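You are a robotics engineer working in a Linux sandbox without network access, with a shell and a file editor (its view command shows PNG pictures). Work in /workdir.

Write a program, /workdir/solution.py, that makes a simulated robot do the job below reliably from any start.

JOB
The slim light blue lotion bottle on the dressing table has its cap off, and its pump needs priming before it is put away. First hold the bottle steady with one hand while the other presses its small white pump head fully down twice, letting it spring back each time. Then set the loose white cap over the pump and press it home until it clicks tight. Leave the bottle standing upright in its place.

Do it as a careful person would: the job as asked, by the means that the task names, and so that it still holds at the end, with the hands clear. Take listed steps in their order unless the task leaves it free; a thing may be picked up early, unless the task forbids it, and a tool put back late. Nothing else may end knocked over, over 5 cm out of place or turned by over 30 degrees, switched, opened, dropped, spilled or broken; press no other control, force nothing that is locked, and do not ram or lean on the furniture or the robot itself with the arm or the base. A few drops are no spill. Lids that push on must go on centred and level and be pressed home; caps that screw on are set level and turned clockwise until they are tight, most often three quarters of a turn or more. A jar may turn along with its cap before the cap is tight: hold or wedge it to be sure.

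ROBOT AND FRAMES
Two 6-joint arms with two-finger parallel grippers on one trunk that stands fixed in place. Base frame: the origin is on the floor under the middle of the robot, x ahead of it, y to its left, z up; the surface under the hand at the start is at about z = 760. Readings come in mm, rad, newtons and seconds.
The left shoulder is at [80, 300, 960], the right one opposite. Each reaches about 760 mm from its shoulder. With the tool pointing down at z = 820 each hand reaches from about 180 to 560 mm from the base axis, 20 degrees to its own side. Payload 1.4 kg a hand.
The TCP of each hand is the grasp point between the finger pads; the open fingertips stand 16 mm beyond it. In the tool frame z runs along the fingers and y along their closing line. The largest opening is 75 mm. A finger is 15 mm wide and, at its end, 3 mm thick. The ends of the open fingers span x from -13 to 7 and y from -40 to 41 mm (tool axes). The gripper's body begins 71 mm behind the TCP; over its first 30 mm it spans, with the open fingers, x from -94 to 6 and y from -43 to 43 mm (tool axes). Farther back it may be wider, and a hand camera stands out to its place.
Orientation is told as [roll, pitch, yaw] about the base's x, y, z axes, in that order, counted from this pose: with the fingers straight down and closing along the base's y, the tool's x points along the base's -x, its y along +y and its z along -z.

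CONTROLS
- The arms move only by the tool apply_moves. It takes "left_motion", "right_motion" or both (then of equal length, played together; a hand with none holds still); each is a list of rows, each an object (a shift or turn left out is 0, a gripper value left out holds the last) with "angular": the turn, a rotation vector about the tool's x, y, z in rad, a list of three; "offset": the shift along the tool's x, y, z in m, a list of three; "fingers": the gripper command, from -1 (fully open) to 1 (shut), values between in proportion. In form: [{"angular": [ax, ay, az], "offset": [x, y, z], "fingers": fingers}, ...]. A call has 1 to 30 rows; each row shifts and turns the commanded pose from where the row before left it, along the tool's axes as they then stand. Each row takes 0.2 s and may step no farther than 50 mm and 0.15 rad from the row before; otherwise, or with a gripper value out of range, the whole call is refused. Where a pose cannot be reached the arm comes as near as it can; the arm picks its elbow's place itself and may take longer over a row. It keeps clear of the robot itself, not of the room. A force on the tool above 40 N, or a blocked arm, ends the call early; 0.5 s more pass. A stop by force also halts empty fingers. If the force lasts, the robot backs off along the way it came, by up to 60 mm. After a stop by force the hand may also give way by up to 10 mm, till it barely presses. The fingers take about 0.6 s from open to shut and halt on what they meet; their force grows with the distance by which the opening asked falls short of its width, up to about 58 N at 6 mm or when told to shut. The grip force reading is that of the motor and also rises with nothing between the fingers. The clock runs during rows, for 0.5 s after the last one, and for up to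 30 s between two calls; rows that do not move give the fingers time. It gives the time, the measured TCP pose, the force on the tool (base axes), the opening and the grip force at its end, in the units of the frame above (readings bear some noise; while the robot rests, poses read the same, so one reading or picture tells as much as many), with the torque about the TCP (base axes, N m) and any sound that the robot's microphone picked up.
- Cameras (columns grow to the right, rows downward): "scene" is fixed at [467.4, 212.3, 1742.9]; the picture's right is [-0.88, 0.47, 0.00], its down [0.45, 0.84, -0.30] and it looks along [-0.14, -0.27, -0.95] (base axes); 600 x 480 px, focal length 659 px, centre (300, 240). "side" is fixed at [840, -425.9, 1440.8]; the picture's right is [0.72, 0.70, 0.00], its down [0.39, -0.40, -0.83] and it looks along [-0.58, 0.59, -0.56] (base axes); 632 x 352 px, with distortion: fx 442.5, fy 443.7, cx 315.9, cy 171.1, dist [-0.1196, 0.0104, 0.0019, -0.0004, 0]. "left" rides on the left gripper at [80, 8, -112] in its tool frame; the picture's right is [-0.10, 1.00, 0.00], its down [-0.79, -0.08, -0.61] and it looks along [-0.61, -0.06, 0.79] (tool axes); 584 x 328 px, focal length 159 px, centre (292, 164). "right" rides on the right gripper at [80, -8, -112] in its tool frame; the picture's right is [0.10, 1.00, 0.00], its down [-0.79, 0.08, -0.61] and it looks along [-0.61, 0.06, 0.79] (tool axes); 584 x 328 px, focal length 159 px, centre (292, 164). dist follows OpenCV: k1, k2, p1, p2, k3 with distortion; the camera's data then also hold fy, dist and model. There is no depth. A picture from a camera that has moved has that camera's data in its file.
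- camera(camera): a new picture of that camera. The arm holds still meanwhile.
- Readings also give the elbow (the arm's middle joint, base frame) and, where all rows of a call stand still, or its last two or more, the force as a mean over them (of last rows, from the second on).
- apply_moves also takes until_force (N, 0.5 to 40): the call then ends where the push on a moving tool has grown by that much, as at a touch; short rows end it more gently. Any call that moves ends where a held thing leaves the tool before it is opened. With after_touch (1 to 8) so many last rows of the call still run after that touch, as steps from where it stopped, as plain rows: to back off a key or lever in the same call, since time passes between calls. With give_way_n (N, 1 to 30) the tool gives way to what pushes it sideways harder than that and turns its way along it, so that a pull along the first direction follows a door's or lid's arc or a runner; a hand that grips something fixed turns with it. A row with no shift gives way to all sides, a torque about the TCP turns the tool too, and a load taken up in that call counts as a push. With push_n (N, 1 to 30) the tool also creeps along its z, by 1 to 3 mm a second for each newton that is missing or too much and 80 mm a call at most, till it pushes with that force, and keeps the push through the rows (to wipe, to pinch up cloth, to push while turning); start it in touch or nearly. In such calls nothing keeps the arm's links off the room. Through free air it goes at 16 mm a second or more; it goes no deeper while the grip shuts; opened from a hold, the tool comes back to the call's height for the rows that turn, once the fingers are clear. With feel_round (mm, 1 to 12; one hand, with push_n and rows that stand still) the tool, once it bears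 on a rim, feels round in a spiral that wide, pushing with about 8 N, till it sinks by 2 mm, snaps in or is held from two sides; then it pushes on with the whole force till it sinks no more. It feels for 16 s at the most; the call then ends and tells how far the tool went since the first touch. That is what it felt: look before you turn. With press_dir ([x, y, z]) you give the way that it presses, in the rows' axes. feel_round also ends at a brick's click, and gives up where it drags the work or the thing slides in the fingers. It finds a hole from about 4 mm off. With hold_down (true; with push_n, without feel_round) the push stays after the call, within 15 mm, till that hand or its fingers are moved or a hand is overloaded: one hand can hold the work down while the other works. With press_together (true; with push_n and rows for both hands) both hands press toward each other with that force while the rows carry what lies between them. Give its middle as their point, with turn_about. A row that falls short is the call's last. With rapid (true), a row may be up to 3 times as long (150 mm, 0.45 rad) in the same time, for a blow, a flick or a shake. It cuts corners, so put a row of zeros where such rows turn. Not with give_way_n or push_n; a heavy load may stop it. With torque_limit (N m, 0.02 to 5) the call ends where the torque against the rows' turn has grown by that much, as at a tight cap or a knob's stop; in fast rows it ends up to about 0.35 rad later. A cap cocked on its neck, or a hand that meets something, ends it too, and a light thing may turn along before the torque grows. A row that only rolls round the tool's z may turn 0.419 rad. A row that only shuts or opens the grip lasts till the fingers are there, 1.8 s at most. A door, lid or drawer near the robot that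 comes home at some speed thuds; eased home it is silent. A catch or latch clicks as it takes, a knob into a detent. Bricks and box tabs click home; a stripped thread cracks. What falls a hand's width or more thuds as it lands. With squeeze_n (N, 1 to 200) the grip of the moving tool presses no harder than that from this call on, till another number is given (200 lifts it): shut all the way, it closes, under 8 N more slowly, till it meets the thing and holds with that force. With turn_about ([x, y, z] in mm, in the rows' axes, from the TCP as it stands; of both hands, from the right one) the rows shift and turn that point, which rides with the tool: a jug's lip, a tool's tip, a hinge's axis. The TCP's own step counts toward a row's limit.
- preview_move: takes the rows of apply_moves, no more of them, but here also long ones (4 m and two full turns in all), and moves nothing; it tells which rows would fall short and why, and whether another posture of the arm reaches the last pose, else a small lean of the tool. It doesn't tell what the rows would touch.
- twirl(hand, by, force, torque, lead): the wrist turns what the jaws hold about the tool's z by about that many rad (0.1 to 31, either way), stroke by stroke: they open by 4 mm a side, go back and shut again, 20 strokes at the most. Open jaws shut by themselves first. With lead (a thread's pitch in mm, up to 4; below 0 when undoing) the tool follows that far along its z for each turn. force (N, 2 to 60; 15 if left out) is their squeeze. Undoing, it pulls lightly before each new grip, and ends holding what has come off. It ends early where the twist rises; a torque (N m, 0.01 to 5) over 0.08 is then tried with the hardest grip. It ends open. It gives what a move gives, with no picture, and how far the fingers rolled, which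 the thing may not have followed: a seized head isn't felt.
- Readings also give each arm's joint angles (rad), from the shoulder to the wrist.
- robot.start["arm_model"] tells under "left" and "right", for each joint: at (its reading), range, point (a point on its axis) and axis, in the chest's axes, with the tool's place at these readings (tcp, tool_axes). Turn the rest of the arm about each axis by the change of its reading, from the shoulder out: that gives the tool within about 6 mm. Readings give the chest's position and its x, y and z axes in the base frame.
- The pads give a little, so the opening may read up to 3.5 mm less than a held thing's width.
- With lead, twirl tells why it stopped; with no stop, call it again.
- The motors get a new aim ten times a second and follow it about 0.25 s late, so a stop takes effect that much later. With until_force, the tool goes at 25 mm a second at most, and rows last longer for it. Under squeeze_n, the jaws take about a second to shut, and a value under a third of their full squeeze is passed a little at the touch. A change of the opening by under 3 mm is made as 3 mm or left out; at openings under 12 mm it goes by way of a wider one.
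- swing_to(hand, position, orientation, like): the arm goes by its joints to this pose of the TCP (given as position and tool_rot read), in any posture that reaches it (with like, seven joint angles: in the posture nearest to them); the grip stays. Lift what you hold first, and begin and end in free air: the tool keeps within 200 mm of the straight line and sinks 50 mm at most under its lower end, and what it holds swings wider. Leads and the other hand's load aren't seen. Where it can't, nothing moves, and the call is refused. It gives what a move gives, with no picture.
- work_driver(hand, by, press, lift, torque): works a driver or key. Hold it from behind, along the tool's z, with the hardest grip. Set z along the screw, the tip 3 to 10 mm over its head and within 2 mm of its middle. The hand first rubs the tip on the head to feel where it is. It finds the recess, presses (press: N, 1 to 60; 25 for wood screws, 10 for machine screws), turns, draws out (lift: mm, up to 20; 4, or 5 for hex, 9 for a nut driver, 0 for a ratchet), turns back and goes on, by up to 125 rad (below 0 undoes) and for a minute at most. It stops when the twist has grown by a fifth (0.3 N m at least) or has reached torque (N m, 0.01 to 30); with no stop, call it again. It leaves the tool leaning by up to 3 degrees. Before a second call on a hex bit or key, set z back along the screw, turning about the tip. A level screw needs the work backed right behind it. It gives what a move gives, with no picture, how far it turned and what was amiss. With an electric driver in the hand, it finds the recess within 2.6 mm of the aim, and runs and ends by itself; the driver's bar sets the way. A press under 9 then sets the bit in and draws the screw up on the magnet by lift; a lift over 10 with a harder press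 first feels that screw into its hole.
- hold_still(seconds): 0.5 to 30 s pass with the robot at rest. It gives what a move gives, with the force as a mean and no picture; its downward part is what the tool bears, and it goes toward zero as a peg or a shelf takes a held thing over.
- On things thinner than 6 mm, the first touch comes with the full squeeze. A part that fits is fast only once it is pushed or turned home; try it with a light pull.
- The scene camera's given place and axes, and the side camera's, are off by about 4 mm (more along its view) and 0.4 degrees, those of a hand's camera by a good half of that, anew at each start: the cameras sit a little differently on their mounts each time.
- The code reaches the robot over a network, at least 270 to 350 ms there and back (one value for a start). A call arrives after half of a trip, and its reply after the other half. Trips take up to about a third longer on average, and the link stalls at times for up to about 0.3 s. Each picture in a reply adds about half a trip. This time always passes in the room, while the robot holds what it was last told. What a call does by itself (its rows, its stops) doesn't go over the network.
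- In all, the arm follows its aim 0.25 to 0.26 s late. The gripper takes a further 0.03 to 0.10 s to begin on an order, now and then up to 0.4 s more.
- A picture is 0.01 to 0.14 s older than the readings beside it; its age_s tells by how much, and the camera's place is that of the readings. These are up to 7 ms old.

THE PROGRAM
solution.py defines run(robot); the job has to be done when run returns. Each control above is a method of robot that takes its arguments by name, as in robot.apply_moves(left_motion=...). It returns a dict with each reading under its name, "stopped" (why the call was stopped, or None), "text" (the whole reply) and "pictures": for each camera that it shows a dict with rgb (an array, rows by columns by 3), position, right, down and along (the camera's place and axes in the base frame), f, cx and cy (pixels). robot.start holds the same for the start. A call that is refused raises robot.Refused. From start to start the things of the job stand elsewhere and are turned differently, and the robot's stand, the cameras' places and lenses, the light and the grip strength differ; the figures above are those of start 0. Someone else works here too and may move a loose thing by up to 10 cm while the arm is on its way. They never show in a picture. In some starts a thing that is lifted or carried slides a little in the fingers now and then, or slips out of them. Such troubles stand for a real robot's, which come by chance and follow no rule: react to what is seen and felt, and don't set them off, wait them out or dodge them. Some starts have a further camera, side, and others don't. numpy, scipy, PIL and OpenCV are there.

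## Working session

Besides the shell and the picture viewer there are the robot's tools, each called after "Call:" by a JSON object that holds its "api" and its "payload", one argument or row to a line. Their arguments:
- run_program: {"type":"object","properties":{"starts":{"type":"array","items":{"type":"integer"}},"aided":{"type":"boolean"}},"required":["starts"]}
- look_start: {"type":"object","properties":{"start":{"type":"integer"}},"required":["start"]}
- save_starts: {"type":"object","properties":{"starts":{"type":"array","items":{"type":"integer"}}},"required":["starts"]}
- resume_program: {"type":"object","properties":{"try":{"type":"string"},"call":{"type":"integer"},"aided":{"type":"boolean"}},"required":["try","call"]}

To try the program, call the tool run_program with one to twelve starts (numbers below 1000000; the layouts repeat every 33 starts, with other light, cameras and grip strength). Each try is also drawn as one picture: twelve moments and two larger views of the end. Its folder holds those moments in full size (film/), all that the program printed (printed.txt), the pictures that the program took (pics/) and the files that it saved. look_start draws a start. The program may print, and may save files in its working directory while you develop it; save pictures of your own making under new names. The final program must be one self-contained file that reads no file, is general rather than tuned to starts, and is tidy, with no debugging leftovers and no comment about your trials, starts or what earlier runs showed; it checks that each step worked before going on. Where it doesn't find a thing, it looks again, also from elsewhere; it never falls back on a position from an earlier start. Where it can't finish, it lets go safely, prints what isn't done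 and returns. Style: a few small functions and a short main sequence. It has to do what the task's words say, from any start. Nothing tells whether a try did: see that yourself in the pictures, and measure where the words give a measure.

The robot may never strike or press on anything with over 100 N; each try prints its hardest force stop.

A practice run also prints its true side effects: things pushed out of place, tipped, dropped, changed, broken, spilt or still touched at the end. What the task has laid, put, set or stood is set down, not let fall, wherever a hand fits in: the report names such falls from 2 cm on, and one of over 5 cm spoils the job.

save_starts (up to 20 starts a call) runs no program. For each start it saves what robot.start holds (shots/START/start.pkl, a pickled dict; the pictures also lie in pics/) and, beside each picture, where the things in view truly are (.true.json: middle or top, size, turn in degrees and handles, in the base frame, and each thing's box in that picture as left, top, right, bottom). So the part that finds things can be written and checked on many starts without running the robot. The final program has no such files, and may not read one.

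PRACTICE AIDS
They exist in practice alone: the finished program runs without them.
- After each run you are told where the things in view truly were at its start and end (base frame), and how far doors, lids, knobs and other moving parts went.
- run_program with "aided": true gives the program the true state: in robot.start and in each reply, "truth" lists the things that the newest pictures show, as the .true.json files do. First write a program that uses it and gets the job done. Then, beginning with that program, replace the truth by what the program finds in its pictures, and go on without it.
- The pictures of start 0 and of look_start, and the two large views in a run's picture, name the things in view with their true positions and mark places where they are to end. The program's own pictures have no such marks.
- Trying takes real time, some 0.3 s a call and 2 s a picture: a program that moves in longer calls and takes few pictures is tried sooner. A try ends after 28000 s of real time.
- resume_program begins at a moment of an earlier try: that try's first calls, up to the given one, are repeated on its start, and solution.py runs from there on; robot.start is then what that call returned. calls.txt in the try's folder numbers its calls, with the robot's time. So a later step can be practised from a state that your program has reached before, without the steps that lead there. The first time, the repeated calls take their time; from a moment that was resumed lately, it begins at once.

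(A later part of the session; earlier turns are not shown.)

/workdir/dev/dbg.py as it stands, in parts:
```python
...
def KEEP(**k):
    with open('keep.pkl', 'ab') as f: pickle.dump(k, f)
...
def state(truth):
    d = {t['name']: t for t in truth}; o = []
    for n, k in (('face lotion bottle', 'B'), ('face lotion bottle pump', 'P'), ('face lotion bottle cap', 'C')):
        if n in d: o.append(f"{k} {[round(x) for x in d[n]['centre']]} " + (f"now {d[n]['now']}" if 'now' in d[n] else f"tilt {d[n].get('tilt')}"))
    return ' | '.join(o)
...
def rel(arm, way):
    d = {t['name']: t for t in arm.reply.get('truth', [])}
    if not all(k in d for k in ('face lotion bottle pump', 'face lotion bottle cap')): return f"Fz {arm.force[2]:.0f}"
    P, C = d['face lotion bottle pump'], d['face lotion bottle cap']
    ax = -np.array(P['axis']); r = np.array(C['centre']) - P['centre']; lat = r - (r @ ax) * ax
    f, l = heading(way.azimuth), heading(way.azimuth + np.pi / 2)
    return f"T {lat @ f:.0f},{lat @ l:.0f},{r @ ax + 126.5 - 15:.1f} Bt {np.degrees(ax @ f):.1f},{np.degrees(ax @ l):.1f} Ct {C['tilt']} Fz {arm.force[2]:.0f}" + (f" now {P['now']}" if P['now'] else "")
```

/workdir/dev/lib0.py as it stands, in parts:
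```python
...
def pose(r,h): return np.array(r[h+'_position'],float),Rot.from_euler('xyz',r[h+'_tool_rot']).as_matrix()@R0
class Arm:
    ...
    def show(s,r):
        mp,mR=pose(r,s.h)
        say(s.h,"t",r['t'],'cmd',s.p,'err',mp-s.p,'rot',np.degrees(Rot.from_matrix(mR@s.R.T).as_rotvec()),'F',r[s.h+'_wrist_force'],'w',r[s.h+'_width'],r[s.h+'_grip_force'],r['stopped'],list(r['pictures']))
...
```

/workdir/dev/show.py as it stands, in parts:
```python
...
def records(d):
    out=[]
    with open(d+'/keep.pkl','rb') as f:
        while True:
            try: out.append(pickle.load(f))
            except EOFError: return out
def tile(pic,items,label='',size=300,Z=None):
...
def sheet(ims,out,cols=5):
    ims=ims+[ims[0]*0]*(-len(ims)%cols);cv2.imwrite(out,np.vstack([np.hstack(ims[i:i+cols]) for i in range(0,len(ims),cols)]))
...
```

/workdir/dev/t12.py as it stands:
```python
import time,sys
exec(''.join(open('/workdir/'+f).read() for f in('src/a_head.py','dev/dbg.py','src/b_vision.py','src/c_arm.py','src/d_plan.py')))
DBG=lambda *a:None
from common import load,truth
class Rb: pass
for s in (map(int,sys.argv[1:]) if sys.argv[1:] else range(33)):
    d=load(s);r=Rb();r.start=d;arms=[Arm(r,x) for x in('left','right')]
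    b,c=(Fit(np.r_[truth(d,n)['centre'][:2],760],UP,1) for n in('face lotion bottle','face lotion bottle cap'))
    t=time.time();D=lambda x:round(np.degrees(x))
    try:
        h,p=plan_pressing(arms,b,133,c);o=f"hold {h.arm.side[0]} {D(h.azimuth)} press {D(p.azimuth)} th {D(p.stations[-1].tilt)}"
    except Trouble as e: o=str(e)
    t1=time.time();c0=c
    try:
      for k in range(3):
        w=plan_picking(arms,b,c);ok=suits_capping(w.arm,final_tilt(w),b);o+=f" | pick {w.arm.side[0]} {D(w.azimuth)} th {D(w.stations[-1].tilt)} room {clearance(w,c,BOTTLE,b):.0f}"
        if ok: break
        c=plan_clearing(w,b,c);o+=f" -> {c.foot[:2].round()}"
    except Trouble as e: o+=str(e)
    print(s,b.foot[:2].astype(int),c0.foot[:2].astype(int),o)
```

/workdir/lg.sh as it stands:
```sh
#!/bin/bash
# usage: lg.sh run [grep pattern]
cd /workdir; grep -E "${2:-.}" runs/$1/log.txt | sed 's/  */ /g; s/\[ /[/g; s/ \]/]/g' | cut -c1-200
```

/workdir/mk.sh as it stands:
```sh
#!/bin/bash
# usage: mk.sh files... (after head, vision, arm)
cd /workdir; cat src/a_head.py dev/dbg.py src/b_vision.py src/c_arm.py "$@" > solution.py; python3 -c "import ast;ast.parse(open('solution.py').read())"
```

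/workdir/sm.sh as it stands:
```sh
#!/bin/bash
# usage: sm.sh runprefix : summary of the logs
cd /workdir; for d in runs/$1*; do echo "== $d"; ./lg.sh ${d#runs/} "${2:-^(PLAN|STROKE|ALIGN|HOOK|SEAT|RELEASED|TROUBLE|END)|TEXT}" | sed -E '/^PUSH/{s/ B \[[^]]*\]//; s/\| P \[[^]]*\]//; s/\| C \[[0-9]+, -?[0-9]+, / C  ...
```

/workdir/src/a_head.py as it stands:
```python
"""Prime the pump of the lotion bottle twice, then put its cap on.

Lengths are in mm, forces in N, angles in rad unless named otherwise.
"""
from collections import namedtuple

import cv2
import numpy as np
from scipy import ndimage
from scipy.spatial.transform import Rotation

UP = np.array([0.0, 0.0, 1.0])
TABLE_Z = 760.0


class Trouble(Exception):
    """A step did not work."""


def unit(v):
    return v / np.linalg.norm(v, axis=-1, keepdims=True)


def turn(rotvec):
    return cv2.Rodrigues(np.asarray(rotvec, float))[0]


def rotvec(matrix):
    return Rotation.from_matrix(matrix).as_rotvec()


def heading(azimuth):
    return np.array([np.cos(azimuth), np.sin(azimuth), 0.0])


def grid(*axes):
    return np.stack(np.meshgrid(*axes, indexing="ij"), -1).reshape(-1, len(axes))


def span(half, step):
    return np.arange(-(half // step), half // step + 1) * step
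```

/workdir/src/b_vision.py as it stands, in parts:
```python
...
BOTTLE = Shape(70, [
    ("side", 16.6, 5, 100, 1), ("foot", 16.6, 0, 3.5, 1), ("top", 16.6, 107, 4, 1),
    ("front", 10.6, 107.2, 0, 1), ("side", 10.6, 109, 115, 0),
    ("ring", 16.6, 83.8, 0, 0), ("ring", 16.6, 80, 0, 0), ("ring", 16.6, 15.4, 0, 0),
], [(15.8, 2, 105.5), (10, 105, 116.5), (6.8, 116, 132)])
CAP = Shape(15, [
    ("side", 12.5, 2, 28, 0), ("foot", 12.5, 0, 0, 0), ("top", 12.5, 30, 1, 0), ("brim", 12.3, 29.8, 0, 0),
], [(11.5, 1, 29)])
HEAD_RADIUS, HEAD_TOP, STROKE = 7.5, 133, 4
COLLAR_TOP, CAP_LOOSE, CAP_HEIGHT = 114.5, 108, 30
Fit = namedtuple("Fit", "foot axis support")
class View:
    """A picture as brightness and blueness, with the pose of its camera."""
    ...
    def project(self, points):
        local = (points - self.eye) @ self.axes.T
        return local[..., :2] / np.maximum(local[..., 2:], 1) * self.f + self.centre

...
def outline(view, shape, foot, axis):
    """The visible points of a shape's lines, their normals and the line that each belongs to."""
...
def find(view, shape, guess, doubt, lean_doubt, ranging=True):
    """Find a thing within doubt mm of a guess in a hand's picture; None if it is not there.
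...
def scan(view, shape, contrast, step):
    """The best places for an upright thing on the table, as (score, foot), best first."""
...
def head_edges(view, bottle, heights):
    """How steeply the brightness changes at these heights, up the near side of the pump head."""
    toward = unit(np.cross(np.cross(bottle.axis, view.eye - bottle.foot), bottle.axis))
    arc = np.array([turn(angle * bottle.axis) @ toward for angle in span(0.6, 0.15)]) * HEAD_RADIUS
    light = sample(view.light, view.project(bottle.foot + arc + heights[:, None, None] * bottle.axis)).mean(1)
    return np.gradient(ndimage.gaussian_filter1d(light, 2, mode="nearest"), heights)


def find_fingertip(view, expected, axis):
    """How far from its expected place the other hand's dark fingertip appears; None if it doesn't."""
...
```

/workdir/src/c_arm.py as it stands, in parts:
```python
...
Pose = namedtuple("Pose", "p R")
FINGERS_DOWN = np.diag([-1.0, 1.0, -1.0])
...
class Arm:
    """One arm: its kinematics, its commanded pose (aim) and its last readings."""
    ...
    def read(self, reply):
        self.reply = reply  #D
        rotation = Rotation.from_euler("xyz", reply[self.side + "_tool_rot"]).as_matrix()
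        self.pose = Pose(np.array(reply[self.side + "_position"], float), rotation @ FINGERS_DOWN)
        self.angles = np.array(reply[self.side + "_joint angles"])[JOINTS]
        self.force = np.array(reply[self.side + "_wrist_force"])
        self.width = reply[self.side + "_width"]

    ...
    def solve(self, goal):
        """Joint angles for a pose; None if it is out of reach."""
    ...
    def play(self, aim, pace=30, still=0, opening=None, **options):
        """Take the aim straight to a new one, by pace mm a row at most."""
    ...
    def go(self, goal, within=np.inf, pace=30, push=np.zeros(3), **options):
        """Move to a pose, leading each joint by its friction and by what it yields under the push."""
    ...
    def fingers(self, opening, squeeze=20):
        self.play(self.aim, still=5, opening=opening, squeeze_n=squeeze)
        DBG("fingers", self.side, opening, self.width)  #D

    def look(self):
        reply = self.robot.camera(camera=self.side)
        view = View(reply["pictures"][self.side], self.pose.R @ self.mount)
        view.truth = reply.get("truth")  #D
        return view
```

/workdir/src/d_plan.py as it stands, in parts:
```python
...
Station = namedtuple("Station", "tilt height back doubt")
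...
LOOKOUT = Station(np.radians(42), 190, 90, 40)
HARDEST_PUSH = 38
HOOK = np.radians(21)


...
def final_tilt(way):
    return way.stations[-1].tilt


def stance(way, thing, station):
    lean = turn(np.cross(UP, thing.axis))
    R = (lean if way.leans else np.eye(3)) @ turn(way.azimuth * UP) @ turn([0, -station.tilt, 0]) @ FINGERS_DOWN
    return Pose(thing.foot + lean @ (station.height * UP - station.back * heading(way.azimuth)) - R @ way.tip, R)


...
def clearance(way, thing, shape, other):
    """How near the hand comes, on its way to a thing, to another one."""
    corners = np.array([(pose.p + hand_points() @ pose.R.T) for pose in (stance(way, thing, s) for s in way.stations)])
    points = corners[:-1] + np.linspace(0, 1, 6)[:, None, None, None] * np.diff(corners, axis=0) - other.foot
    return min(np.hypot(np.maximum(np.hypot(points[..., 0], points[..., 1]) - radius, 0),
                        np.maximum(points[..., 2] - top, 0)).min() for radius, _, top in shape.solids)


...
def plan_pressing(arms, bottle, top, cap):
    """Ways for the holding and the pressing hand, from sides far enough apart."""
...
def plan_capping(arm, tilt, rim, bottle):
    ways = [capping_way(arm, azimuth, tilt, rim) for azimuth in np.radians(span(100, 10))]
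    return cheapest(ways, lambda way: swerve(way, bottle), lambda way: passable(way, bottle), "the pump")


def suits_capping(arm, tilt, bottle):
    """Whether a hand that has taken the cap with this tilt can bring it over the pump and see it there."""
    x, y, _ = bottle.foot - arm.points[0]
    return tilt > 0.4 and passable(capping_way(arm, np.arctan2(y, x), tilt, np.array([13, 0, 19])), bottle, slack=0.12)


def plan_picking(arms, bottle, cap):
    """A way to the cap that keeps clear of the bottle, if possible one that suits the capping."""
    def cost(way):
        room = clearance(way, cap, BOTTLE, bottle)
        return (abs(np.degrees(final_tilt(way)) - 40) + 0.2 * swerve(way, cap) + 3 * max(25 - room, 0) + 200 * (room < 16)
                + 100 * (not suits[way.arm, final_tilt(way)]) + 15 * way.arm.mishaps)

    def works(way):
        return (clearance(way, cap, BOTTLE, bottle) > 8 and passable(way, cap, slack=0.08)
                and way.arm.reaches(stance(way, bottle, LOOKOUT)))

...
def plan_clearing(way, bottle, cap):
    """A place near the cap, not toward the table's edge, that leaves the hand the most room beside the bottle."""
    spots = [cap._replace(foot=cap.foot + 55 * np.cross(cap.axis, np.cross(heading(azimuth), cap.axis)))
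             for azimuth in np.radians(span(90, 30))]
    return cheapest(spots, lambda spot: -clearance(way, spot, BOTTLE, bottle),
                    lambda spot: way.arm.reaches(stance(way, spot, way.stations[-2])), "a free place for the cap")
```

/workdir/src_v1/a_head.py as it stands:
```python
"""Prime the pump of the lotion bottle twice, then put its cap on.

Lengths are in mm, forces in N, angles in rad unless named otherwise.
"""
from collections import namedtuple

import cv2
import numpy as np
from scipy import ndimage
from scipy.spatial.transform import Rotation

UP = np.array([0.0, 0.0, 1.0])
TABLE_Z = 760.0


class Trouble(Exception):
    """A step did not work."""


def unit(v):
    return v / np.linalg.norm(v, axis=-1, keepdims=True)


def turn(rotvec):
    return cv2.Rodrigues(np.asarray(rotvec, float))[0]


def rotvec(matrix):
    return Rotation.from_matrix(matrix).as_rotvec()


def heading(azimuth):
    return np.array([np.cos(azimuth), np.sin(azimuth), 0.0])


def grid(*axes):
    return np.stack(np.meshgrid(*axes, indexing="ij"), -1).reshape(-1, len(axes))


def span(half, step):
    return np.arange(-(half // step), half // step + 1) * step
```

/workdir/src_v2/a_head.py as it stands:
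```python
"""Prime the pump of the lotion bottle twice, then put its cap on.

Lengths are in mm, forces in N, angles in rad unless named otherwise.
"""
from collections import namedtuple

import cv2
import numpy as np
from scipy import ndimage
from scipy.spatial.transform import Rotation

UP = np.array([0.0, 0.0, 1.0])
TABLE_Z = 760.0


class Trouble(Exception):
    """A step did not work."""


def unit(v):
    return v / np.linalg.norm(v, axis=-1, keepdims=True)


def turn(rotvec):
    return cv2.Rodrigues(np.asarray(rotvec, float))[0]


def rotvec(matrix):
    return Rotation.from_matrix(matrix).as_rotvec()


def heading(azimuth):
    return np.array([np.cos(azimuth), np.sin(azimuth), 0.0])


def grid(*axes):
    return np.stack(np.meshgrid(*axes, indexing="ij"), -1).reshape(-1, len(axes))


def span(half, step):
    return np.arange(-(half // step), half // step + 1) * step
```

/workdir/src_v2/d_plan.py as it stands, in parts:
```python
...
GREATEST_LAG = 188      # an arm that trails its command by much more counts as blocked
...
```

```bash
cd /workdir; python3 - <<'EOF'
def sub(p,*pairs):
    s=open(p).read()
    for a,b in pairs:
        assert s.count(a)==1,(p,a,s.count(a))
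        s=s.replace(a,b)
    open(p,'w').write(s)
sub('src/d_plan.py',("3 * max(25 - room, 0) + 200 * (room < 16)\n                + 100","4 * max(25 - room, 0)\n                + 100"),
("clearance(way, cap, BOTTLE, bottle) > 8 and","clearance(way, cap, BOTTLE, bottle) > 4 and"))
EOF
cat > src/e_job.py <<'EOF'
# ---------------------------------------------------------------- the job

class Job:
    """What is known and what is done so far."""

    def __init__(self, robot):
        self.robot = robot
        self.arms = [Arm(robot, side) for side in ("left", "right")]
        self.worker = self.arms[0]          # the arm that presses, picks or caps
        self.bottle = self.cap = None       # where they were last seen from afar
        self.grip = self.taken = None       # the cap in the worker's tool frame, and how it was picked up
        self.strokes, self.cap_set = 0, False

    def cap_tight(self):
        return self.cap_set and any(arm.snapped for arm in self.arms)


def withdraw(arm):
    """Go back the way the hand came, then out of the scene camera's way."""
    while arm.trail:
        arm.go(arm.trail.pop(), pace=20)
    if arm.pose.p[2] < TABLE_Z + 170:
        arm.go(Pose(np.r_[arm.pose.p[:2], TABLE_Z + 185], arm.pose.R))
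    rest = Pose(np.array([370, 350 * arm.sign, TABLE_Z + 210]), attitude(-0.3 * arm.sign, 0.6))
    if np.linalg.norm(rest.p - arm.pose.p) > 20:
        arm.go(rest)


def let_go(job):
    """Lift the working hand off, open the one that holds the bottle, and take both away."""
    for arm in sorted(job.arms, key=lambda arm: arm is not job.worker):
        if arm is not job.worker and arm.trail:
            arm.fingers(75)
        withdraw(arm)


def overviews(job):
    """Pictures of the table: the scene camera's, then, as long as more are asked for, the hands'."""
    reply = job.robot.camera(camera="scene")
    KEEP(scene=reply["pictures"]["scene"], truth=reply.get("truth"))  #D
    DBG("truth", state(reply.get("truth", [])))  #D
    yield View(reply["pictures"]["scene"])
    for arm in job.arms:
        arm.go(Pose(np.array([400, 130 * arm.sign, TABLE_Z + 230]), attitude(-0.5 * arm.sign, 0.7)))
        view = arm.look()
        withdraw(arm)
        yield view


def spot_bottle(view, last):
    found = scan(view, BOTTLE, blue_contrast, 3)
    DBG("survey bottle", [(round(float(s), 2), f) for s, f in found[:2]])  #D
    score, foot = max(((score + 0.2 * bool(last and np.linalg.norm(foot - last.foot) < 20), foot) for score, foot in found),
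                      key=lambda item: item[0])
    return Fit(foot, UP, score) if score > 0.38 else None


def spot_cap(view, bottle):
    covered = view.project(bottle.foot + np.arange(0, 140, 10)[:, None] * UP)
    for score, foot in scan(view, CAP, edge_contrast, 1.5):
        apart = np.linalg.norm(covered - view.project(foot + 20 * UP), axis=1).min()
        if score > 0.55 and apart / view.f * np.linalg.norm(foot - view.eye) > 20:
            DBG("survey cap", round(score, 2), foot)  #D
            return Fit(foot, UP, score)
    return None


def survey(job, with_cap):
    """Find the bottle, and the cap on the table, in one picture."""
    for view in overviews(job):
        bottle = spot_bottle(view, job.bottle)
        cap = spot_cap(view, bottle) if bottle and with_cap else None
        if bottle and (cap or not with_cap):
            job.bottle, job.cap = bottle, cap
            return
    raise Trouble("the bottle or its cap is not to be seen")


def sight(view, shape, guess, doubt, ranging=True):
    lean_doubt = 0.015 + doubt / 900 if shape is BOTTLE else 0.002
    thing = find(view, shape, guess, doubt, lean_doubt, ranging)
    if thing is None:
        raise Trouble(f"the {'bottle' if shape is BOTTLE else 'cap'} is not where it was")
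    return thing


def approach(way, shape, thing, stations):
    """Go from station to station, looking at the thing from each. Returns where the arm finds it."""
    for station in stations:
        for _ in range(2 if station.doubt < 6 else 1):
            goal = stance(way, thing, station)
            if np.linalg.norm(goal.p - way.arm.pose.p) > 1.5:
                way.arm.go(goal, within=station.doubt / 4, pace=min(station.doubt + 5, 30))
                thing = sight(way.arm.look(), shape, thing, station.doubt)
        way.arm.trail.append(goal)
    return thing


def over(way, bottle, height):
    return stance(way, bottle, way.stations[-1]._replace(height=height))


def aim_fingertip(way, bottle, holder, held, top):
    """Centre the pressing fingertip over the bottle's top by the cameras of both hands."""
    for _ in range(5):
        way.arm.go(over(way, bottle, top + 12), within=1.5, pace=10)
        views = way.arm.look(), holder.look()
        bottle, held = sight(views[0], BOTTLE, bottle, 8, ranging=False), sight(views[1], BOTTLE, held, 5)
        tops = [fit.foot + top * fit.axis for fit in (bottle, held)]
        offset = way.arm.pose.p + way.arm.pose.R @ way.tip - tops[0]
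        error = find_fingertip(views[1], tops[1] + offset, held.axis)
        DBG("AIM own", offset, "side", error)  #D
        if error is not None:
            own, other = (np.eye(3) - np.outer(ray, ray) for ray in (unit(p - v.eye) for p, v in zip(tops, views)))
            error = np.linalg.solve(own + other, other @ error)
            bottle, offset = bottle._replace(foot=bottle.foot - error), offset + error
        DBG("AIM", offset)  #D
        if np.linalg.norm(np.cross(offset, bottle.axis)) < 3:
            return bottle
    raise Trouble("the fingertip does not settle over the bottle")


def take_hold(job, top):
    """Grip the bottle with one hand and bring the other one's fingertip over its top."""
    holding, pressing = plan_pressing(job.arms, job.bottle, top, job.cap)
    holder, job.worker = holding.arm, pressing.arm
    DBG("PLAN hold", holder.side, np.degrees(np.array([holding.azimuth, pressing.azimuth, pressing.stations[-1].tilt])))  #D
    holder.fingers(75)
    job.worker.fingers(0)
    free = approach(holding, BOTTLE, job.bottle, holding.stations[:2])
    bottle = approach(pressing, BOTTLE, job.bottle, pressing.stations)
    free = approach(holding, BOTTLE, free, holding.stations[2:])
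    holder.fingers(0, squeeze=30)
    if not 28 < holder.width < 37:
        raise Trouble("the bottle is not in the hand")
    held = sight(holder.look(), BOTTLE, free, 8)
    shift = held.foot - free.foot + top * (held.axis - free.axis)
    DBG("SHIFT", shift)  #D
    bottle = bottle._replace(foot=bottle.foot + shift * [1, 1, 0])
    return holder, held, pressing, aim_fingertip(pressing, bottle, holder, held, top)


def push_down(way, bottle, height, enough):
    """Press on the bottle's top with the fingertip, harder and harder till it is enough."""
    arm, touch, push = way.arm, over(way, bottle, height), 14
    arm.go(touch, pace=5)
    for _ in range(6):
        arm.go(touch, pace=10, push=-push * UP, still=2)
        lag = np.linalg.norm(arm.aim.p - arm.pose.p)
        DBG("PUSH", round(push), round(lag), arm.force, state(arm.reply.get("truth", [])))  #D
        more = min(33 - arm.force[2], push * (GREATEST_LAG / lag - 1), 12)
        if enough() or more < 1:
            return
        push += more


def prime(job):
    """Hold the bottle and work the pump, watching its head with the holding hand's camera."""
    survey(job, with_cap=True)
    holder, held, way, bottle = take_hold(job, HEAD_TOP)
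    heights = np.arange(HEAD_TOP - 7, HEAD_TOP + 2, 0.25)

    def edges():
        view = holder.look()
        return head_edges(view, sight(view, BOTTLE, held, 5), heights)

    at_rest = edges()
    while job.strokes < 2:
        push_down(way, bottle, HEAD_TOP - STROKE / 2, lambda: way.arm.force[2] > 27)
        pressed, force = edges(), way.arm.force[2]
        way.arm.go(over(way, bottle, HEAD_TOP + 10), within=2, pace=15)
        released, edge = edges(), pressed.argmin()
        DBG("STROKE", heights[edge], round(at_rest[edge], 2), round(pressed[edge], 2), round(released[edge], 2), force)  #D
        if force < 15 or pressed[edge] > min(at_rest[edge], 0) - 0.04 or heights[edge] > HEAD_TOP - STROKE / 2:
            raise Trouble("the pump head did not go down")
        if released[edge] < 0.7 * pressed[edge] + 0.3 * at_rest[edge]:
            raise Trouble("the pump head did not spring back")
        job.strokes += 1


def cap_in_hand(job, view):
    """Find the cap between the fingers anew, as it may have slid."""
    arm = job.worker
    if not 21 < arm.width < 28:
        job.grip = None
        raise Trouble("the cap is not in the hand")
    guess = Fit(arm.pose.p + arm.pose.R @ job.grip.foot, arm.pose.R @ job.grip.axis, 1)
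    cap = find(view, CAP, guess, 8, 0.03) or guess
    job.grip = Fit((cap.foot - arm.pose.p) @ arm.pose.R, cap.axis @ arm.pose.R, cap.support)
    DBG("GRIP", job.grip.foot, np.degrees(grip_tilt(job.grip)).round(1), round(cap.support, 2))  #D
    return cap


def grip_tilt(grip):
    return np.arctan2(-grip.axis[0], -grip.axis[2])


def cap_stance(way, thing, grip, height, back=0, tip=0):
    """The pose that puts the cap's rim at a height over a thing's foot, its near side tipped down."""
    return stance(way._replace(tip=grip.foot), thing, Station(grip_tilt(grip) + tip, height, back, 0))


def release_cap(job):
    job.worker.play(job.worker.pose, pace=5)
    job.worker.fingers(50)
    job.grip = None


def put_down(job, way, spot):
    """Stand the cap on the table."""
    way.arm.go(cap_stance(way, spot, job.grip, 10), within=2, pace=15)
    way.arm.go(cap_stance(way, spot, job.grip, -2), pace=4, push=-UP)
    release_cap(job)
    way.arm.trail = [stance(way, spot, station) for station in way.stations[:2]]


def pick_cap(job):
    """Take the cap up; where it stands too close to the bottle for a good grip, only move it aside."""
    survey(job, with_cap=True)
    way = plan_picking(job.arms, job.bottle, job.cap)
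    arm = job.worker = way.arm
    DBG("PLAN pick", arm.side, np.degrees(np.array([way.azimuth, way.stations[-1].tilt])), round(clearance(way, job.cap, BOTTLE, job.bottle)))  #D
    arm.fingers(46)
    arm.go(stance(way, job.bottle, LOOKOUT))
    bottle = sight(arm.look(), BOTTLE, job.bottle, LOOKOUT.doubt)
    offset = turn(np.cross(UP, bottle.axis)) @ (job.cap.foot - job.bottle.foot)
    cap = approach(way, CAP, bottle._replace(foot=bottle.foot + offset), way.stations[:2])
    for station in way.stations[2:]:
        arm.go(stance(way, cap, station), within=1.5, pace=10)
        sight(arm.look(), CAP, cap, station.doubt)
    arm.fingers(0)
    job.grip, job.taken = Fit((cap.foot - arm.pose.p) @ arm.pose.R, cap.axis @ arm.pose.R, 1), (way, cap)
    cap_in_hand(job, arm.look())
    if suits_capping(arm, final_tilt(way), job.bottle):
        arm.trail.clear()
        arm.go(cap_stance(way, cap, job.grip, 170))
        cap_in_hand(job, arm.look())
    else:
        arm.go(cap_stance(way, cap, job.grip, 12), pace=10)
        put_down(job, way, plan_clearing(way, bottle, cap))


def see_rim(job, way, bottle):
    """The bottle, and how far the cap's rim is ahead of, left of and above its foot."""
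    view = job.worker.look()
    cap, bottle = cap_in_hand(job, view), sight(view, BOTTLE, bottle, 8)
    return bottle, (cap.foot - bottle.foot) @ turn(np.cross(UP, bottle.axis)) @ turn(way.azimuth * UP)


def hook_on(job, way, bottle):
    """Lower the tipped cap till only its near rim is below the collar's top, sweep it home and level it."""
    for height, within in ((HEAD_TOP + 8, 5), (COLLAR_TOP + 8, 3), (COLLAR_TOP + 1.6, 1.1)):
        for _ in range(4):
            way.arm.go(cap_stance(way, bottle, job.grip, height, SWEEP, HOOK), within=within, pace=6)
            bottle, rim = see_rim(job, way, bottle)
            DBG("ALIGN V", rim, rel(way.arm, way))  #D
            if np.linalg.norm((rim - [-SWEEP, 0, height]) * [0.4, 1, 1]) < within:
                break
    for height, tip, push in ((COLLAR_TOP + 1, HOOK, 0), (COLLAR_TOP - 3, HOOK, 1), (CAP_LOOSE + 1, 0, 2)):
        way.arm.go(cap_stance(way, bottle, job.grip, height, -SWEEP, tip), pace=3, push=-push * bottle.axis)
        DBG("HOOK", rel(way.arm, way))  #D
    return see_rim(job, way, bottle)


def set_cap(job):
    """Put the cap over the pump and the collar, and let go of it once it is seen to sit there."""
    arm = job.worker
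    way = plan_capping(arm, grip_tilt(job.grip), job.grip.foot, job.bottle)
    DBG("PLAN cap", np.degrees(np.array([way.azimuth, way.stations[-1].tilt])))  #D
    bottle = approach(way, BOTTLE, job.bottle, way.stations[:2])
    arm.trail.append(cap_stance(way, bottle, job.grip, HEAD_TOP + 20))
    for _ in range(3):
        bottle, rim = hook_on(job, way, bottle)
        DBG("SEAT", rim, rel(arm, way))  #D
        if arm.snapped or rim[2] < COLLAR_TOP - 3 and np.linalg.norm(rim[:2]) < 6:
            release_cap(job)
            DBG("RELEASED", rel(arm, way))  #D
            job.cap_set = True
            return
        arm.go(cap_stance(way, bottle, job.grip, HEAD_TOP + 8), pace=6)
    raise Trouble("the cap does not go over the collar")


def press_cap(job):
    """Hold the bottle and press the cap home."""
    survey(job, with_cap=False)
    top = CAP_LOOSE + CAP_HEIGHT
    _, _, way, bottle = take_hold(job, top)
    push_down(way, bottle, top - 1, job.cap_tight)
    way.arm.go(over(way, bottle, top + 10), pace=15)
    if not job.cap_tight():
        raise Trouble("the cap did not click")


def next_step(job):
    if job.strokes < 2:
        prime(job)
    elif job.cap_set:
        press_cap(job)
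    else:
        if job.grip:
            survey(job, with_cap=False)
        else:
            pick_cap(job)
        if job.grip:
            set_cap(job)


def run(robot):
    job = Job(robot)
    for _ in range(9):
        try:
            let_go(job)
            if job.cap_tight():
                break
            next_step(job)
        except (Trouble, robot.Refused) as trouble:
            print("Trouble:", trouble)
            job.worker.mishaps += 1
            DBG("TROUBLE", trouble)  #D
    DBG("END", job.strokes, job.cap_tight(), state(robot.camera(camera="scene").get("truth", [])))  #D
EOF
python3 - <<'EOF'
def sub(p,*pairs):
    s=open(p).read()
    for a,b in pairs:
        assert s.count(a)==1,(p,a,s.count(a))
        s=s.replace(a,b)
    open(p,'w').write(s)
sub('/workdir/src/d_plan.py',("HOOK = np.radians(21)\n","HOOK, SWEEP = np.radians(21), 4\n"),
("(lean if way.leans else np.eye(3)) @ turn(way.azimuth * UP) @ turn([0, -station.tilt, 0]) @ FINGERS_DOWN","(lean if way.leans else np.eye(3)) @ attitude(way.azimuth, station.tilt)"),
("def stance(way, thing, station):","def attitude(azimuth, tilt):\n    return turn(azimuth * UP) @ turn([0, -tilt, 0]) @ FINGERS_DOWN\n\n\ndef stance(way, thing, station):"))
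EOF
./mk.sh src/d_plan.py src/e_job.py; cd dev; python3 t12.py 20 23 0
```

```text
20 [420  49] [490  50] hold l -55 press 65 th 26 | pick r 90 th 38 room 5
23 [363  76] [440 100] hold r 65 press -55 th 26 | pick l -70 th 42 room 16
0 [477  45] [490 100] hold r 65 press -55 th 26 | pick l -90 th 50 room 23
```

Call:
{"api": "run_program", "payload": {
  "starts": [20],
  "aided": true
}}

```text
start 20: the program ran to its end; ended at 288 s after 170 calls; force stops 0; side effects: pile face lotion tipped; pile face lotion on the floor; pile face lotion was pushed out of place; pile face lotion/cap is still touched; picture: runs/023_start20/film.png
truly, at the start (base frame, mm): face lotion bottle middle [420.0, 49.0, 818.0], turned -24.0 degrees; face lotion bottle pump middle [420.0, 49.0, 886.0], slid to -0.0 (shut 0.0, open 4.0); face lotion bottle cap middle [490.0, 50.0, 775.0], turned -90.0 degrees; honey cream jar lid middle [675.0, 365.0, 797.0], turned -75.0 degrees; honey cream jar middle [675.0, 365.0, 780.0], turned -75.0 degrees; aloe cream jar lid middle [710.0, 280.0, 803.0], turned -15.0 degrees; expired clay mask jar lid middle [690.0, 190.0, 798.0], turned -90.0 degrees; aloe cream jar middle [710.0, 280.0, 782.0], turned -15.0 degrees; expired clay mask jar middle [690.0, 190.0, 781.0], turned -90.0 degrees; shea butter jar lid middle [728.0, 339.0, 795.0], turned -16.0 degrees; shea butter jar middle [728.0, 339.0, 779.0], turned -16.0 degrees; sleep cream jar lid middle [710.0, 445.0, 797.0], turned -132.0 degrees; lip balm stick cap middle [690.0, 110.0, 816.0], turned -90.0 degrees; sleep cream jar middle [710.0, 445.0, 781.0], turned -132.0 degrees; lip balm stick middle [690.0, 110.0, 792.0], turned -90.0 degrees; give-away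 box middle [750.0, -320.0, 805.0], turned -92.0 degrees
truly, at the end (base frame, mm): face lotion bottle middle [217.0, 151.0, 17.0], turned 20.0 degrees; face lotion bottle pump middle [193.0, 215.0, 17.0], slid to -0.0 (shut 0.0, open 4.0); face lotion bottle cap middle [347.0, 352.0, 962.0], turned -27.0 degrees; honey cream jar lid middle [675.0, 365.0, 797.0], turned -75.0 degrees; honey cream jar middle [675.0, 365.0, 780.0], turned -75.0 degrees; aloe cream jar lid middle [710.0, 280.0, 803.0], turned -15.0 degrees; sleep cream jar lid middle [710.0, 445.0, 797.0], turned -132.0 degrees; expired clay mask jar lid middle [690.0, 190.0, 798.0], turned -90.0 degrees; aloe cream jar middle [710.0, 280.0, 782.0], turned -15.0 degrees; day cream jar lid middle [685.0, 525.0, 798.0], turned -40.0 degrees; shea butter jar lid middle [728.0, 339.0, 795.0], turned -16.0 degrees; sleep cream jar middle [710.0, 445.0, 781.0], turned -132.0 degrees; expired clay mask jar middle [690.0, 190.0, 781.0], turned -90.0 degrees; shea butter jar middle [728.0, 339.0, 779.0], turned -16.0 degrees; day cream jar middle [685.0, 525.0, 781.0], turned -40.0 degrees; give-away box middle [750.0, -320.0, 805.0], turned -92.0 degrees
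truly, parts that move: face lotion bottle pump slides from 0 (shut) to 4 (open) mm: -0 at the start, -0 to 4 on the way, -0 at the end
Trouble: the bottle is not where it was
Trouble: the bottle or its cap is not to be seen
Trouble: the bottle or its cap is not to be seen
Trouble: the bottle or its cap is not to be seen
Trouble: the bottle or its cap is not to be seen
Trouble: the bottle or its cap is not to be seen
Trouble: the bottle or its cap is not to be seen
Trouble: the bottle or its cap is not to be seen
```

```bash
cd /workdir; ./sm.sh 023 '^(PLAN|STROKE|AIM|SHIFT|TIP)'; ./lg.sh 023_start20 | grep -B3 -A16 'PLAN pick' | cut -c1-170; python3 dev/show.py runs/023_start20 $(python3 - <<EOF
exec(open('/workdir/dev/show.py').read().split("if __name__")[0])
R=[r for r in records('runs/023_start20') if 'fit' in r]
i=[k for k,r in enumerate(R) if r['shape']=='cap'][0]
import cv2
cv2.imwrite('/tmp/p.png',np.vstack([np.hstack([cv2.rotate(np.ascontiguousarray(R[k]['picture']['rgb'][...,::-1]),cv2.ROTATE_180) for k in ks]) for ks in((i,i+1),(i+2,i+3))]))
print(i)
EOF
)
```

```text
== runs/023_start20
PLAN hold left [-55. 65. 26.]
SHIFT [-0.1 0.6 0.3]
TIP [-0.5 1.] 1.01
AIM own [-0.5 0. 13.6] side [0.4 0.3 1.]
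AIM [-0.4 0.6 13.6]
STROKE 128.5 0.03 -0.24 0.01 31.1
STROKE 128.5 0.03 -0.13 0.01 31.5
PLAN pick left [-80. 38.] 8
PLAN cap [-40. 36.2]
truth B [419, 47, 818] tilt 0 | P [419, 47, 886] now -0.0 | C [490, 50, 775] tilt 0
survey bottle [(0.43, array([412., 41., 760.])), (0.39, array([409., 39., 760.]))]
survey cap 0.7 [484.5 47. 760.]
PLAN pick left [-80. 38.] 8
fingers left 46 45.0
go left [396.4 129.6 950.] err [-0.2 -0.5 0.3] F [-6. 2.2 -2.7] w 45.0 t 105.4 | B [419, 47, 818] tilt 0 | P [419, 47, 886] now -0.0 | C [490, 50, 775] tilt 0
find bottle 0.45 0.76 moved [3.9 -5.6 -13.6] -> [415.9 35.4 746.4] [2.7 -2.6]
go left [481.9 118.1 927.5] err [0.7 1.5 -1.6] F [-6.7 1.3 -1.1] w 45.0 t 107.9 | B [419, 47, 818] tilt 0 | P [419, 47, 886] now -0.0 | C [490, 50, 775] tilt 0
find cap 0.58 0.7 moved [-0.3 -8.4 -2.9] -> [488. 33.1 740.4] [2.7 -2.6]
go left [485.2 63.5 807.] err [-1. 0.3 -2.2] F [1.3 1. 1.4] w 45.0 t 111.2 | B [419, 47, 818] tilt 0 | P [419, 47, 886] now -0.0 | C [490, 50, 775] tilt 0
find cap 0.46 0.83 moved [3.2 9.4 12.5] -> [491.3 42.5 752.9] [2.7 -2.6]
go left [491.7 48. 791.2] err [0. -1.4 0.] F [-8.7 3.1 2.3] w 45.0 t 113.3 | B [419, 47, 818] tilt 0 | P [419, 47, 886] now -0.0 | C [490, 50, 775] tilt 0
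find cap 0.6 0.87 moved [0.4 1.5 1.6] -> [491.6 44. 754.6] [2.7 -2.6]
go left [492.3 41.4 775.9] err [0.7 0.1 -0.6] F [-6. 2.3 0.9] w 45.0 t 115.2 | B [419, 47, 818] tilt 0 | P [419, 47, 886] now -0.0 | C [490, 50, 775] tilt 0
find cap 0.6 0.71 moved [1.1 2.9 6.9] -> [492.3 45.4 759.8] [2.7 -2.6]
fingers left 0 23.1
find cap 0.37 0.57 moved [2.9 3. 3.4] -> [494.2 45.4 756.3] [5.9 -2.4]
GRIP [16. 1.1 13.4] 38.5 0.57
go left [499.7 29.5 942.8] err [-0.4 0. 11.7] F [-2.5 1.4 -2.6] w 23.1 t 122.1 | B [419, 47, 818] tilt 0 | P [419, 47, 886] now -0.0 | C [498, 37, 929] tilt 1
find cap 0.49 0.61 moved [-0.3 5. 3.7] -> [498.9 40. 914.7] [5.1 -0.7]
```

View /tmp/p.png

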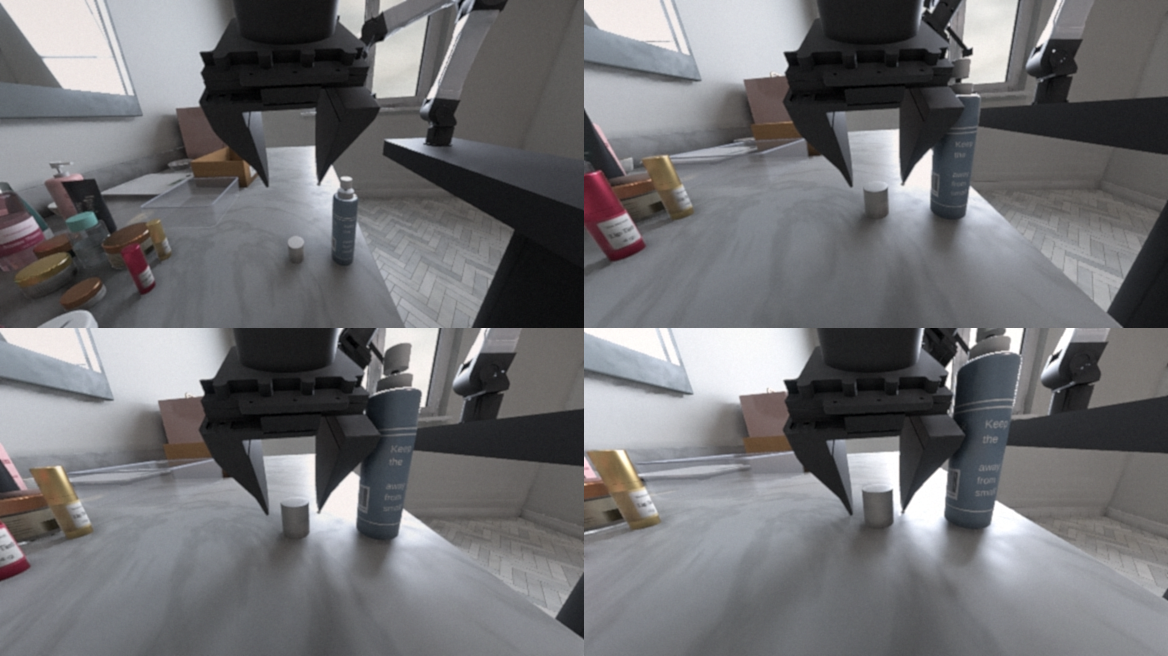

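```bash
cd /workdir; ./lg.sh 023_start20 | grep -A24 'PLAN cap' | cut -c1-170
```

```text
PLAN cap [-40. 36.2]
go left [349.8 91.2 951.7] err [-2.4 1.5 -2.5] F [5.6 -3.4 2.] w 23.1 t 124.8 | B [419, 47, 818] tilt 0 | P [419, 47, 886] now -0.0 | C [343, 93, 954] tilt 3
find bottle 0.53 0.71 moved [9.7 3.1 -17.7] -> [421.7 44.1 742.3] [4. -2.2]
go left [413.6 52.4 915.4] err [1.5 -0.1 1.6] F [-6.4 5.1 -2.2] w 23.1 t 127.5 | B [419, 47, 818] tilt 0 | P [419, 47, 886] now -0.0 | C [403, 55, 914] tilt 2
find bottle 0.54 0.68 moved [-1.6 4. 6.9] -> [420.1 48.1 749.2] [3.1 -1.5]
go left [427.4 43. 909.2] err [-1.1 0.3 -0.1] F [2.9 -2. 0.] w 23.1 t 132.5 | B [419, 47, 818] tilt 0 | P [419, 47, 886] now -0.0 | C [418, 45, 908] tilt 20
find cap 0.42 0.74 moved [-2.9 1.9 -1.6] -> [422.8 48.5 888.7] [-13.7 12.2]
GRIP [21.3 1.1 5.7] 35.0 0.74
find bottle 0.58 0.7 moved [0.5 1.2 3.7] -> [420.5 49.4 752.9] [2.1 -1.1]
ALIGN V [-3.2 -0.5 135.8] T 1,-2,133.5 Bt 0.0,0.0 Ct 20 Fz 0
go left [428.3 43.4 914.5] err [-0.5 0.4 0.4] F [-3.5 1.6 -2.6] w 23.1 t 134.5 | B [419, 47, 818] tilt 0 | P [419, 47, 886] now -0.0 | C [419, 45, 913] tilt 20
find cap 0.44 0.75 moved [-0.4 -0.1 -0.6] -> [422.8 48.6 893.] [-13.5 12.2]
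GRIP [21.9 0.7 5.8] 35.4 0.75
find bottle 0.56 0.72 moved [0.9 -0.8 -0.1] -> [421.4 48.6 752.8] [1.3 -0.6]
ALIGN V [-2.3 -0.1 140.2] T 1,-2,138.5 Bt 0.0,0.0 Ct 20 Fz -3
go left [426.7 44.5 896.6] err [0.2 0.6 -0.7] F [-0.3 -0.5 2.3] w 23.1 t 137.1 | B [419, 47, 818] tilt 0 | P [419, 47, 886] now -0.0 | C [417, 47, 897] tilt 21
find cap 0.37 0.66 moved [0.4 0.5 0.3] -> [421.2 49.8 876.3] [-15.1 12.6]
GRIP [21.7 1.4 5.7] 34.7 0.66
find bottle 0.58 0.79 moved [0.8 -1. -0.3] -> [422.2 47.5 752.5] [1.2 -0.1]
ALIGN V [-4.4 -0.3 123.7] T -2,-1,122.5 Bt 0.0,0.0 Ct 21 Fz 2
go left [426.8 43.9 889.7] err [-2.3 1.8 -5.4] F [-3.5 1.5 1.7] w 23.1 t 139.2 | B [419, 46, 818] tilt 1 | P [420, 46, 887] now -0.0 | C [419, 45, 895] tilt 22
go left [426.8 43.9 889.7] err [-2.8 1.9 -5.4] F [-0.6 0.4 3.7] w 23.1 t 140.2 | B [420, 46, 818] tilt 1 | P [420, 45, 887] now -0.0 | C [420, 45, 895] tilt 22
go left [426.8 43.9 889.7] err [-3. 1.8 -5.3] F [-1.1 0.4 3.2] w 23.1 t 141.3 | B [419, 46, 818] tilt 1 | P [420, 45, 887] now -0.0 | C [420, 44, 895] tilt 22
go left [426.8 43.9 889.7] err [-2.5 2.2 -5.2] F [-0.4 0.2 3.6] w 23.1 t 142.4 | B [419, 46, 818] tilt 1 | P [420, 45, 887] now -0.0 | C [420, 44, 894] tilt 22
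go left [426.8 43.9 889.7] err [-2.9 1.7 -5.] F [-2.2 1.1 4.2] w 23.1 t 143.4 | B [419, 46, 818] tilt 0 | P [420, 46, 887] now -0.0 | C [420, 45, 894] tilt 22
```

```bash
cd /workdir; ./lg.sh 023_start20 | grep -A200 'PLAN cap' | tail -n +26 | grep -E '^(ALIGN|HOOK|SEAT|TROUBLE|GRIP)|TEXT' | head -24 | cut -c1-170;  ./lg.sh 023_start20 | grep -B12 -m1 'TROUBLE' | cut -c1-170; python3 - <<'EOF'
exec(open('/workdir/dev/show.py').read().split("if __name__")[0])
R=[r for r in records('runs/023_start20') if 'fit' in r]
idx=[k for k,r in enumerate(R) if r['shape']=='cap']
sheet([tile(R[i]['picture'],[(CAP,R[i]['fit'])],f"{i} {R[i]['fit'][2]:.2f}",260) for i in idx[3:13]],'/tmp/m.png')
EOF
```

```text
GRIP [20.2 1.1 4.2] 33.9 0.74
ALIGN V [-1.1 -0.2 123.3] T 1,-1,118.5 Bt 0.4,0.4 Ct 22 Fz 4
GRIP [21. 0.6 6.3] 34.9 0.71
ALIGN V [5.1 0.3 120.] T 4,-0,118.6 Bt 0.8,-0.1 Ct 22 Fz 6
GRIP [21.4 1. 6.8] 36.1 0.67
ALIGN V [2.6 0.7 120.4] T 3,-0,119.4 Bt -1.2,-0.3 Ct 23 Fz 4
GRIP [21.7 1.5 7.5] 36.7 0.74
ALIGN V [0.2 1.2 120.6] T 0,0,119.5 Bt -1.2,-0.3 Ct 25 Fz 5
HOOK T -0,-0,119.5 Bt 2.1,0.2 Ct 25 Fz 7
HOOK T 0,1,119.5 Bt 2.9,0.2 Ct 26 Fz 8
HOOK T 12,1,114.5 Bt 0.0,0.0 Ct 13 Fz 9
GRIP [24.8 0.1 9.9] 36.7 0.63
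SEAT [6.4 0.2 110.8] T 12,1,114.5 Bt 0.0,0.0 Ct 13 Fz 9
 TEXT ['heard: thud']
GRIP [27.1 0.6 7.] 37.5 0.59
TROUBLE the bottle is not where it was
TROUBLE the bottle or its cap is not to be seen
TROUBLE the bottle or its cap is not to be seen
TROUBLE the bottle or its cap is not to be seen
TROUBLE the bottle or its cap is not to be seen
TROUBLE the bottle or its cap is not to be seen
TROUBLE the bottle or its cap is not to be seen
TROUBLE the bottle or its cap is not to be seen
find bottle 0.59 0.66 moved [-4.6 1.3 1.5] -> [417. 50. 753.1] [2.4 -1.2]
SEAT [6.4 0.2 110.8] T 12,1,114.5 Bt 0.0,0.0 Ct 13 Fz 9
go left [434.5 37.5 916.] err [21. -15.2 21.2] F [-7. 4.6 -1.2] w 23.1 t 178.9 | B [281, 108, 443] tilt 11 | P [270, 117, 511] now -0.0 | C [405, 57, 897] tilt 24
 TEXT ['heard: thud']
go left [424.6 45.8 920.] err [18.3 -13.9 30.] F [5.5 -4. 0.3] w 23.1 t 183.1 | B [217, 151, 17] tilt 90 | P [193, 215, 17] now -0.0 | C [396, 63, 890] tilt 4
go left [424.6 45.8 920.] err [16.7 -12.1 26.] F [0.6 0.3 -1.7] w 23.1 t 184.3 | B [217, 151, 17] tilt 90 | P [193, 215, 17] now -0.0 | C [398, 62, 894] tilt 3
go left [424.6 45.8 920.] err [14.8 -10.8 23.7] F [2.1 -1.8 -0.9] w 23.1 t 185.4 | B [217, 151, 17] tilt 90 | P [193, 215, 17] now -0.0 | C [400, 60, 897] tilt 3
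go left [424.6 45.8 920.] err [13.6 -10.1 19.5] F [-1.9 1.2 -1.6] w 23.1 t 186.6 | B [217, 151, 17] tilt 90 | P [193, 215, 17] now -0.0 | C [401, 60, 901] tilt 2
go left [424.6 45.8 920.] err [11.2 -7.9 15.3] F [0.3 -0.5 -2.7] w 23.1 t 187.7 | B [217, 151, 17] tilt 90 | P [193, 215, 17] now -0.0 | C [404, 58, 905] tilt 1
find cap 0.27 0.59 moved [-2.6 2.8 0.] -> [404.4 61.3 879.3] [-8.7 10.1]
GRIP [27.1 0.6 7.] 37.5 0.59
find bottle 0.04 0.19 moved [-0.6 1.2 1.9] -> [416.5 51.2 755.] [2.6 -1.]
TROUBLE the bottle is not where it was
```

View /tmp/m.png

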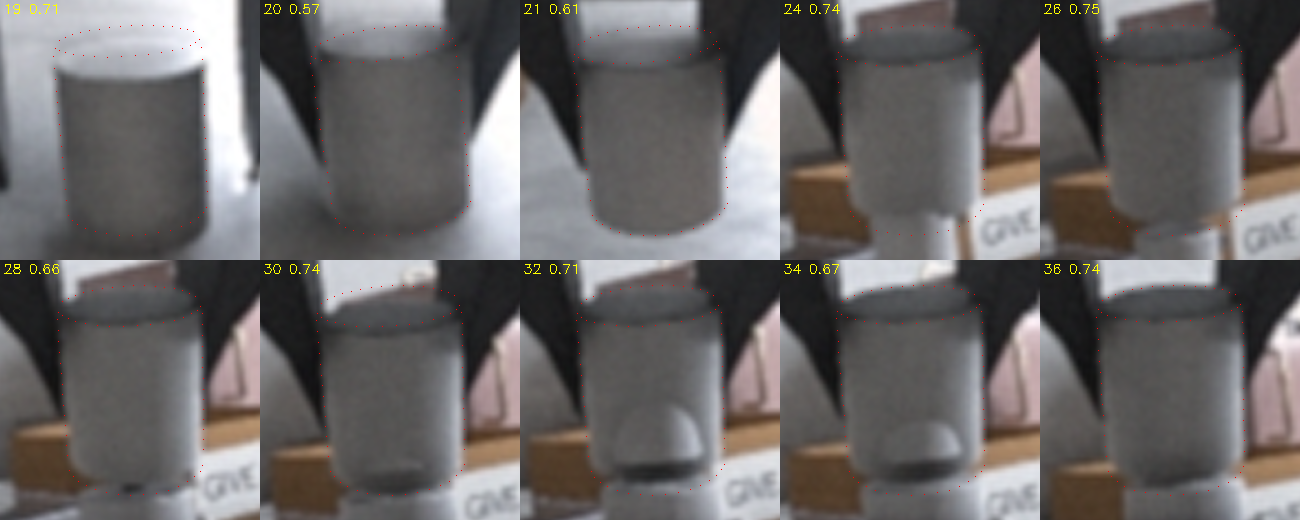

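```bash
cd /workdir; cat > dev/t21.py <<'EOF'
import sys
exec(open('/workdir/dev/show.py').read().split("if __name__")[0])
DBG=lambda *a:None;KEEP=lambda **k:None
R=[r for r in records(sys.argv[1]) if 'fit' in r]
ims=[]
for i in map(int,sys.argv[2:]):
    r=R[i];v=View(r['picture']);v.truth=None;sh=CAP if r['shape']=='cap' else BOTTLE;f=Fit(*r['fit'])
    ray=unit(f.foot+sh.middle*f.axis-v.eye);o=[]
    for d in range(-6,16,3):
        g=find(v,sh,f._replace(foot=f.foot+d*ray),3,0.02,False)
        o.append(f"{d}:{g.support:.2f}" if g else f"{d}:-")
    print(i,r['shape'],round(np.linalg.norm(f.foot+sh.middle*f.axis-v.eye)),*o)
    if sh is CAP:
        c=v.project(f.foot+12*f.axis);z=9;size=480
        M=np.array([[-z,0,size/2+z*c[0]],[0,-z,size/2+z*c[1]]],float)
        im=cv2.warpAffine(np.ascontiguousarray(r['picture']['rgb'][...,::-1]),M,(size,size),flags=cv2.INTER_CUBIC)
        for p in v.project(outline(v,sh,f.foot,f.axis)[0]): cv2.circle(im,tuple(map(int,np.round(M@np.r_[p,1]))),2,(0,0,255),-1)
        ims.append(im)
sheet(ims,'/tmp/m.png',3)
EOF
python3 dev/t21.py runs/023_start20 21 22 23 25 26 27 28 29
```

```text
21 cap 129 -6:0.53 -3:0.57 0:0.58 3:0.57 6:0.62 9:0.68 12:0.42 15:0.47
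22 bottle 286 -6:0.70 -3:0.69 0:0.71 3:0.74 6:0.74 9:0.69 12:0.69 15:0.69
23 bottle 203 -6:0.65 -3:0.65 0:0.68 3:0.68 6:0.66 9:0.60 12:0.56 15:0.54
25 bottle 157 -6:0.64 -3:0.77 0:0.74 3:0.71 6:0.57 9:0.45 12:0.45 15:0.47
26 cap 125 -6:0.58 -3:0.58 0:0.75 3:0.58 6:0.55 9:0.63 12:0.74 15:0.63
27 bottle 160 -6:0.66 -3:0.67 0:0.71 3:0.70 6:0.45 9:0.47 12:0.53 15:0.47
28 cap 125 -6:0.54 -3:0.57 0:0.68 3:0.58 6:0.50 9:0.57 12:0.67 15:0.66
29 bottle 152 -6:0.59 -3:0.71 0:0.78 3:0.72 6:0.50 9:0.54 12:0.53 15:0.56
```

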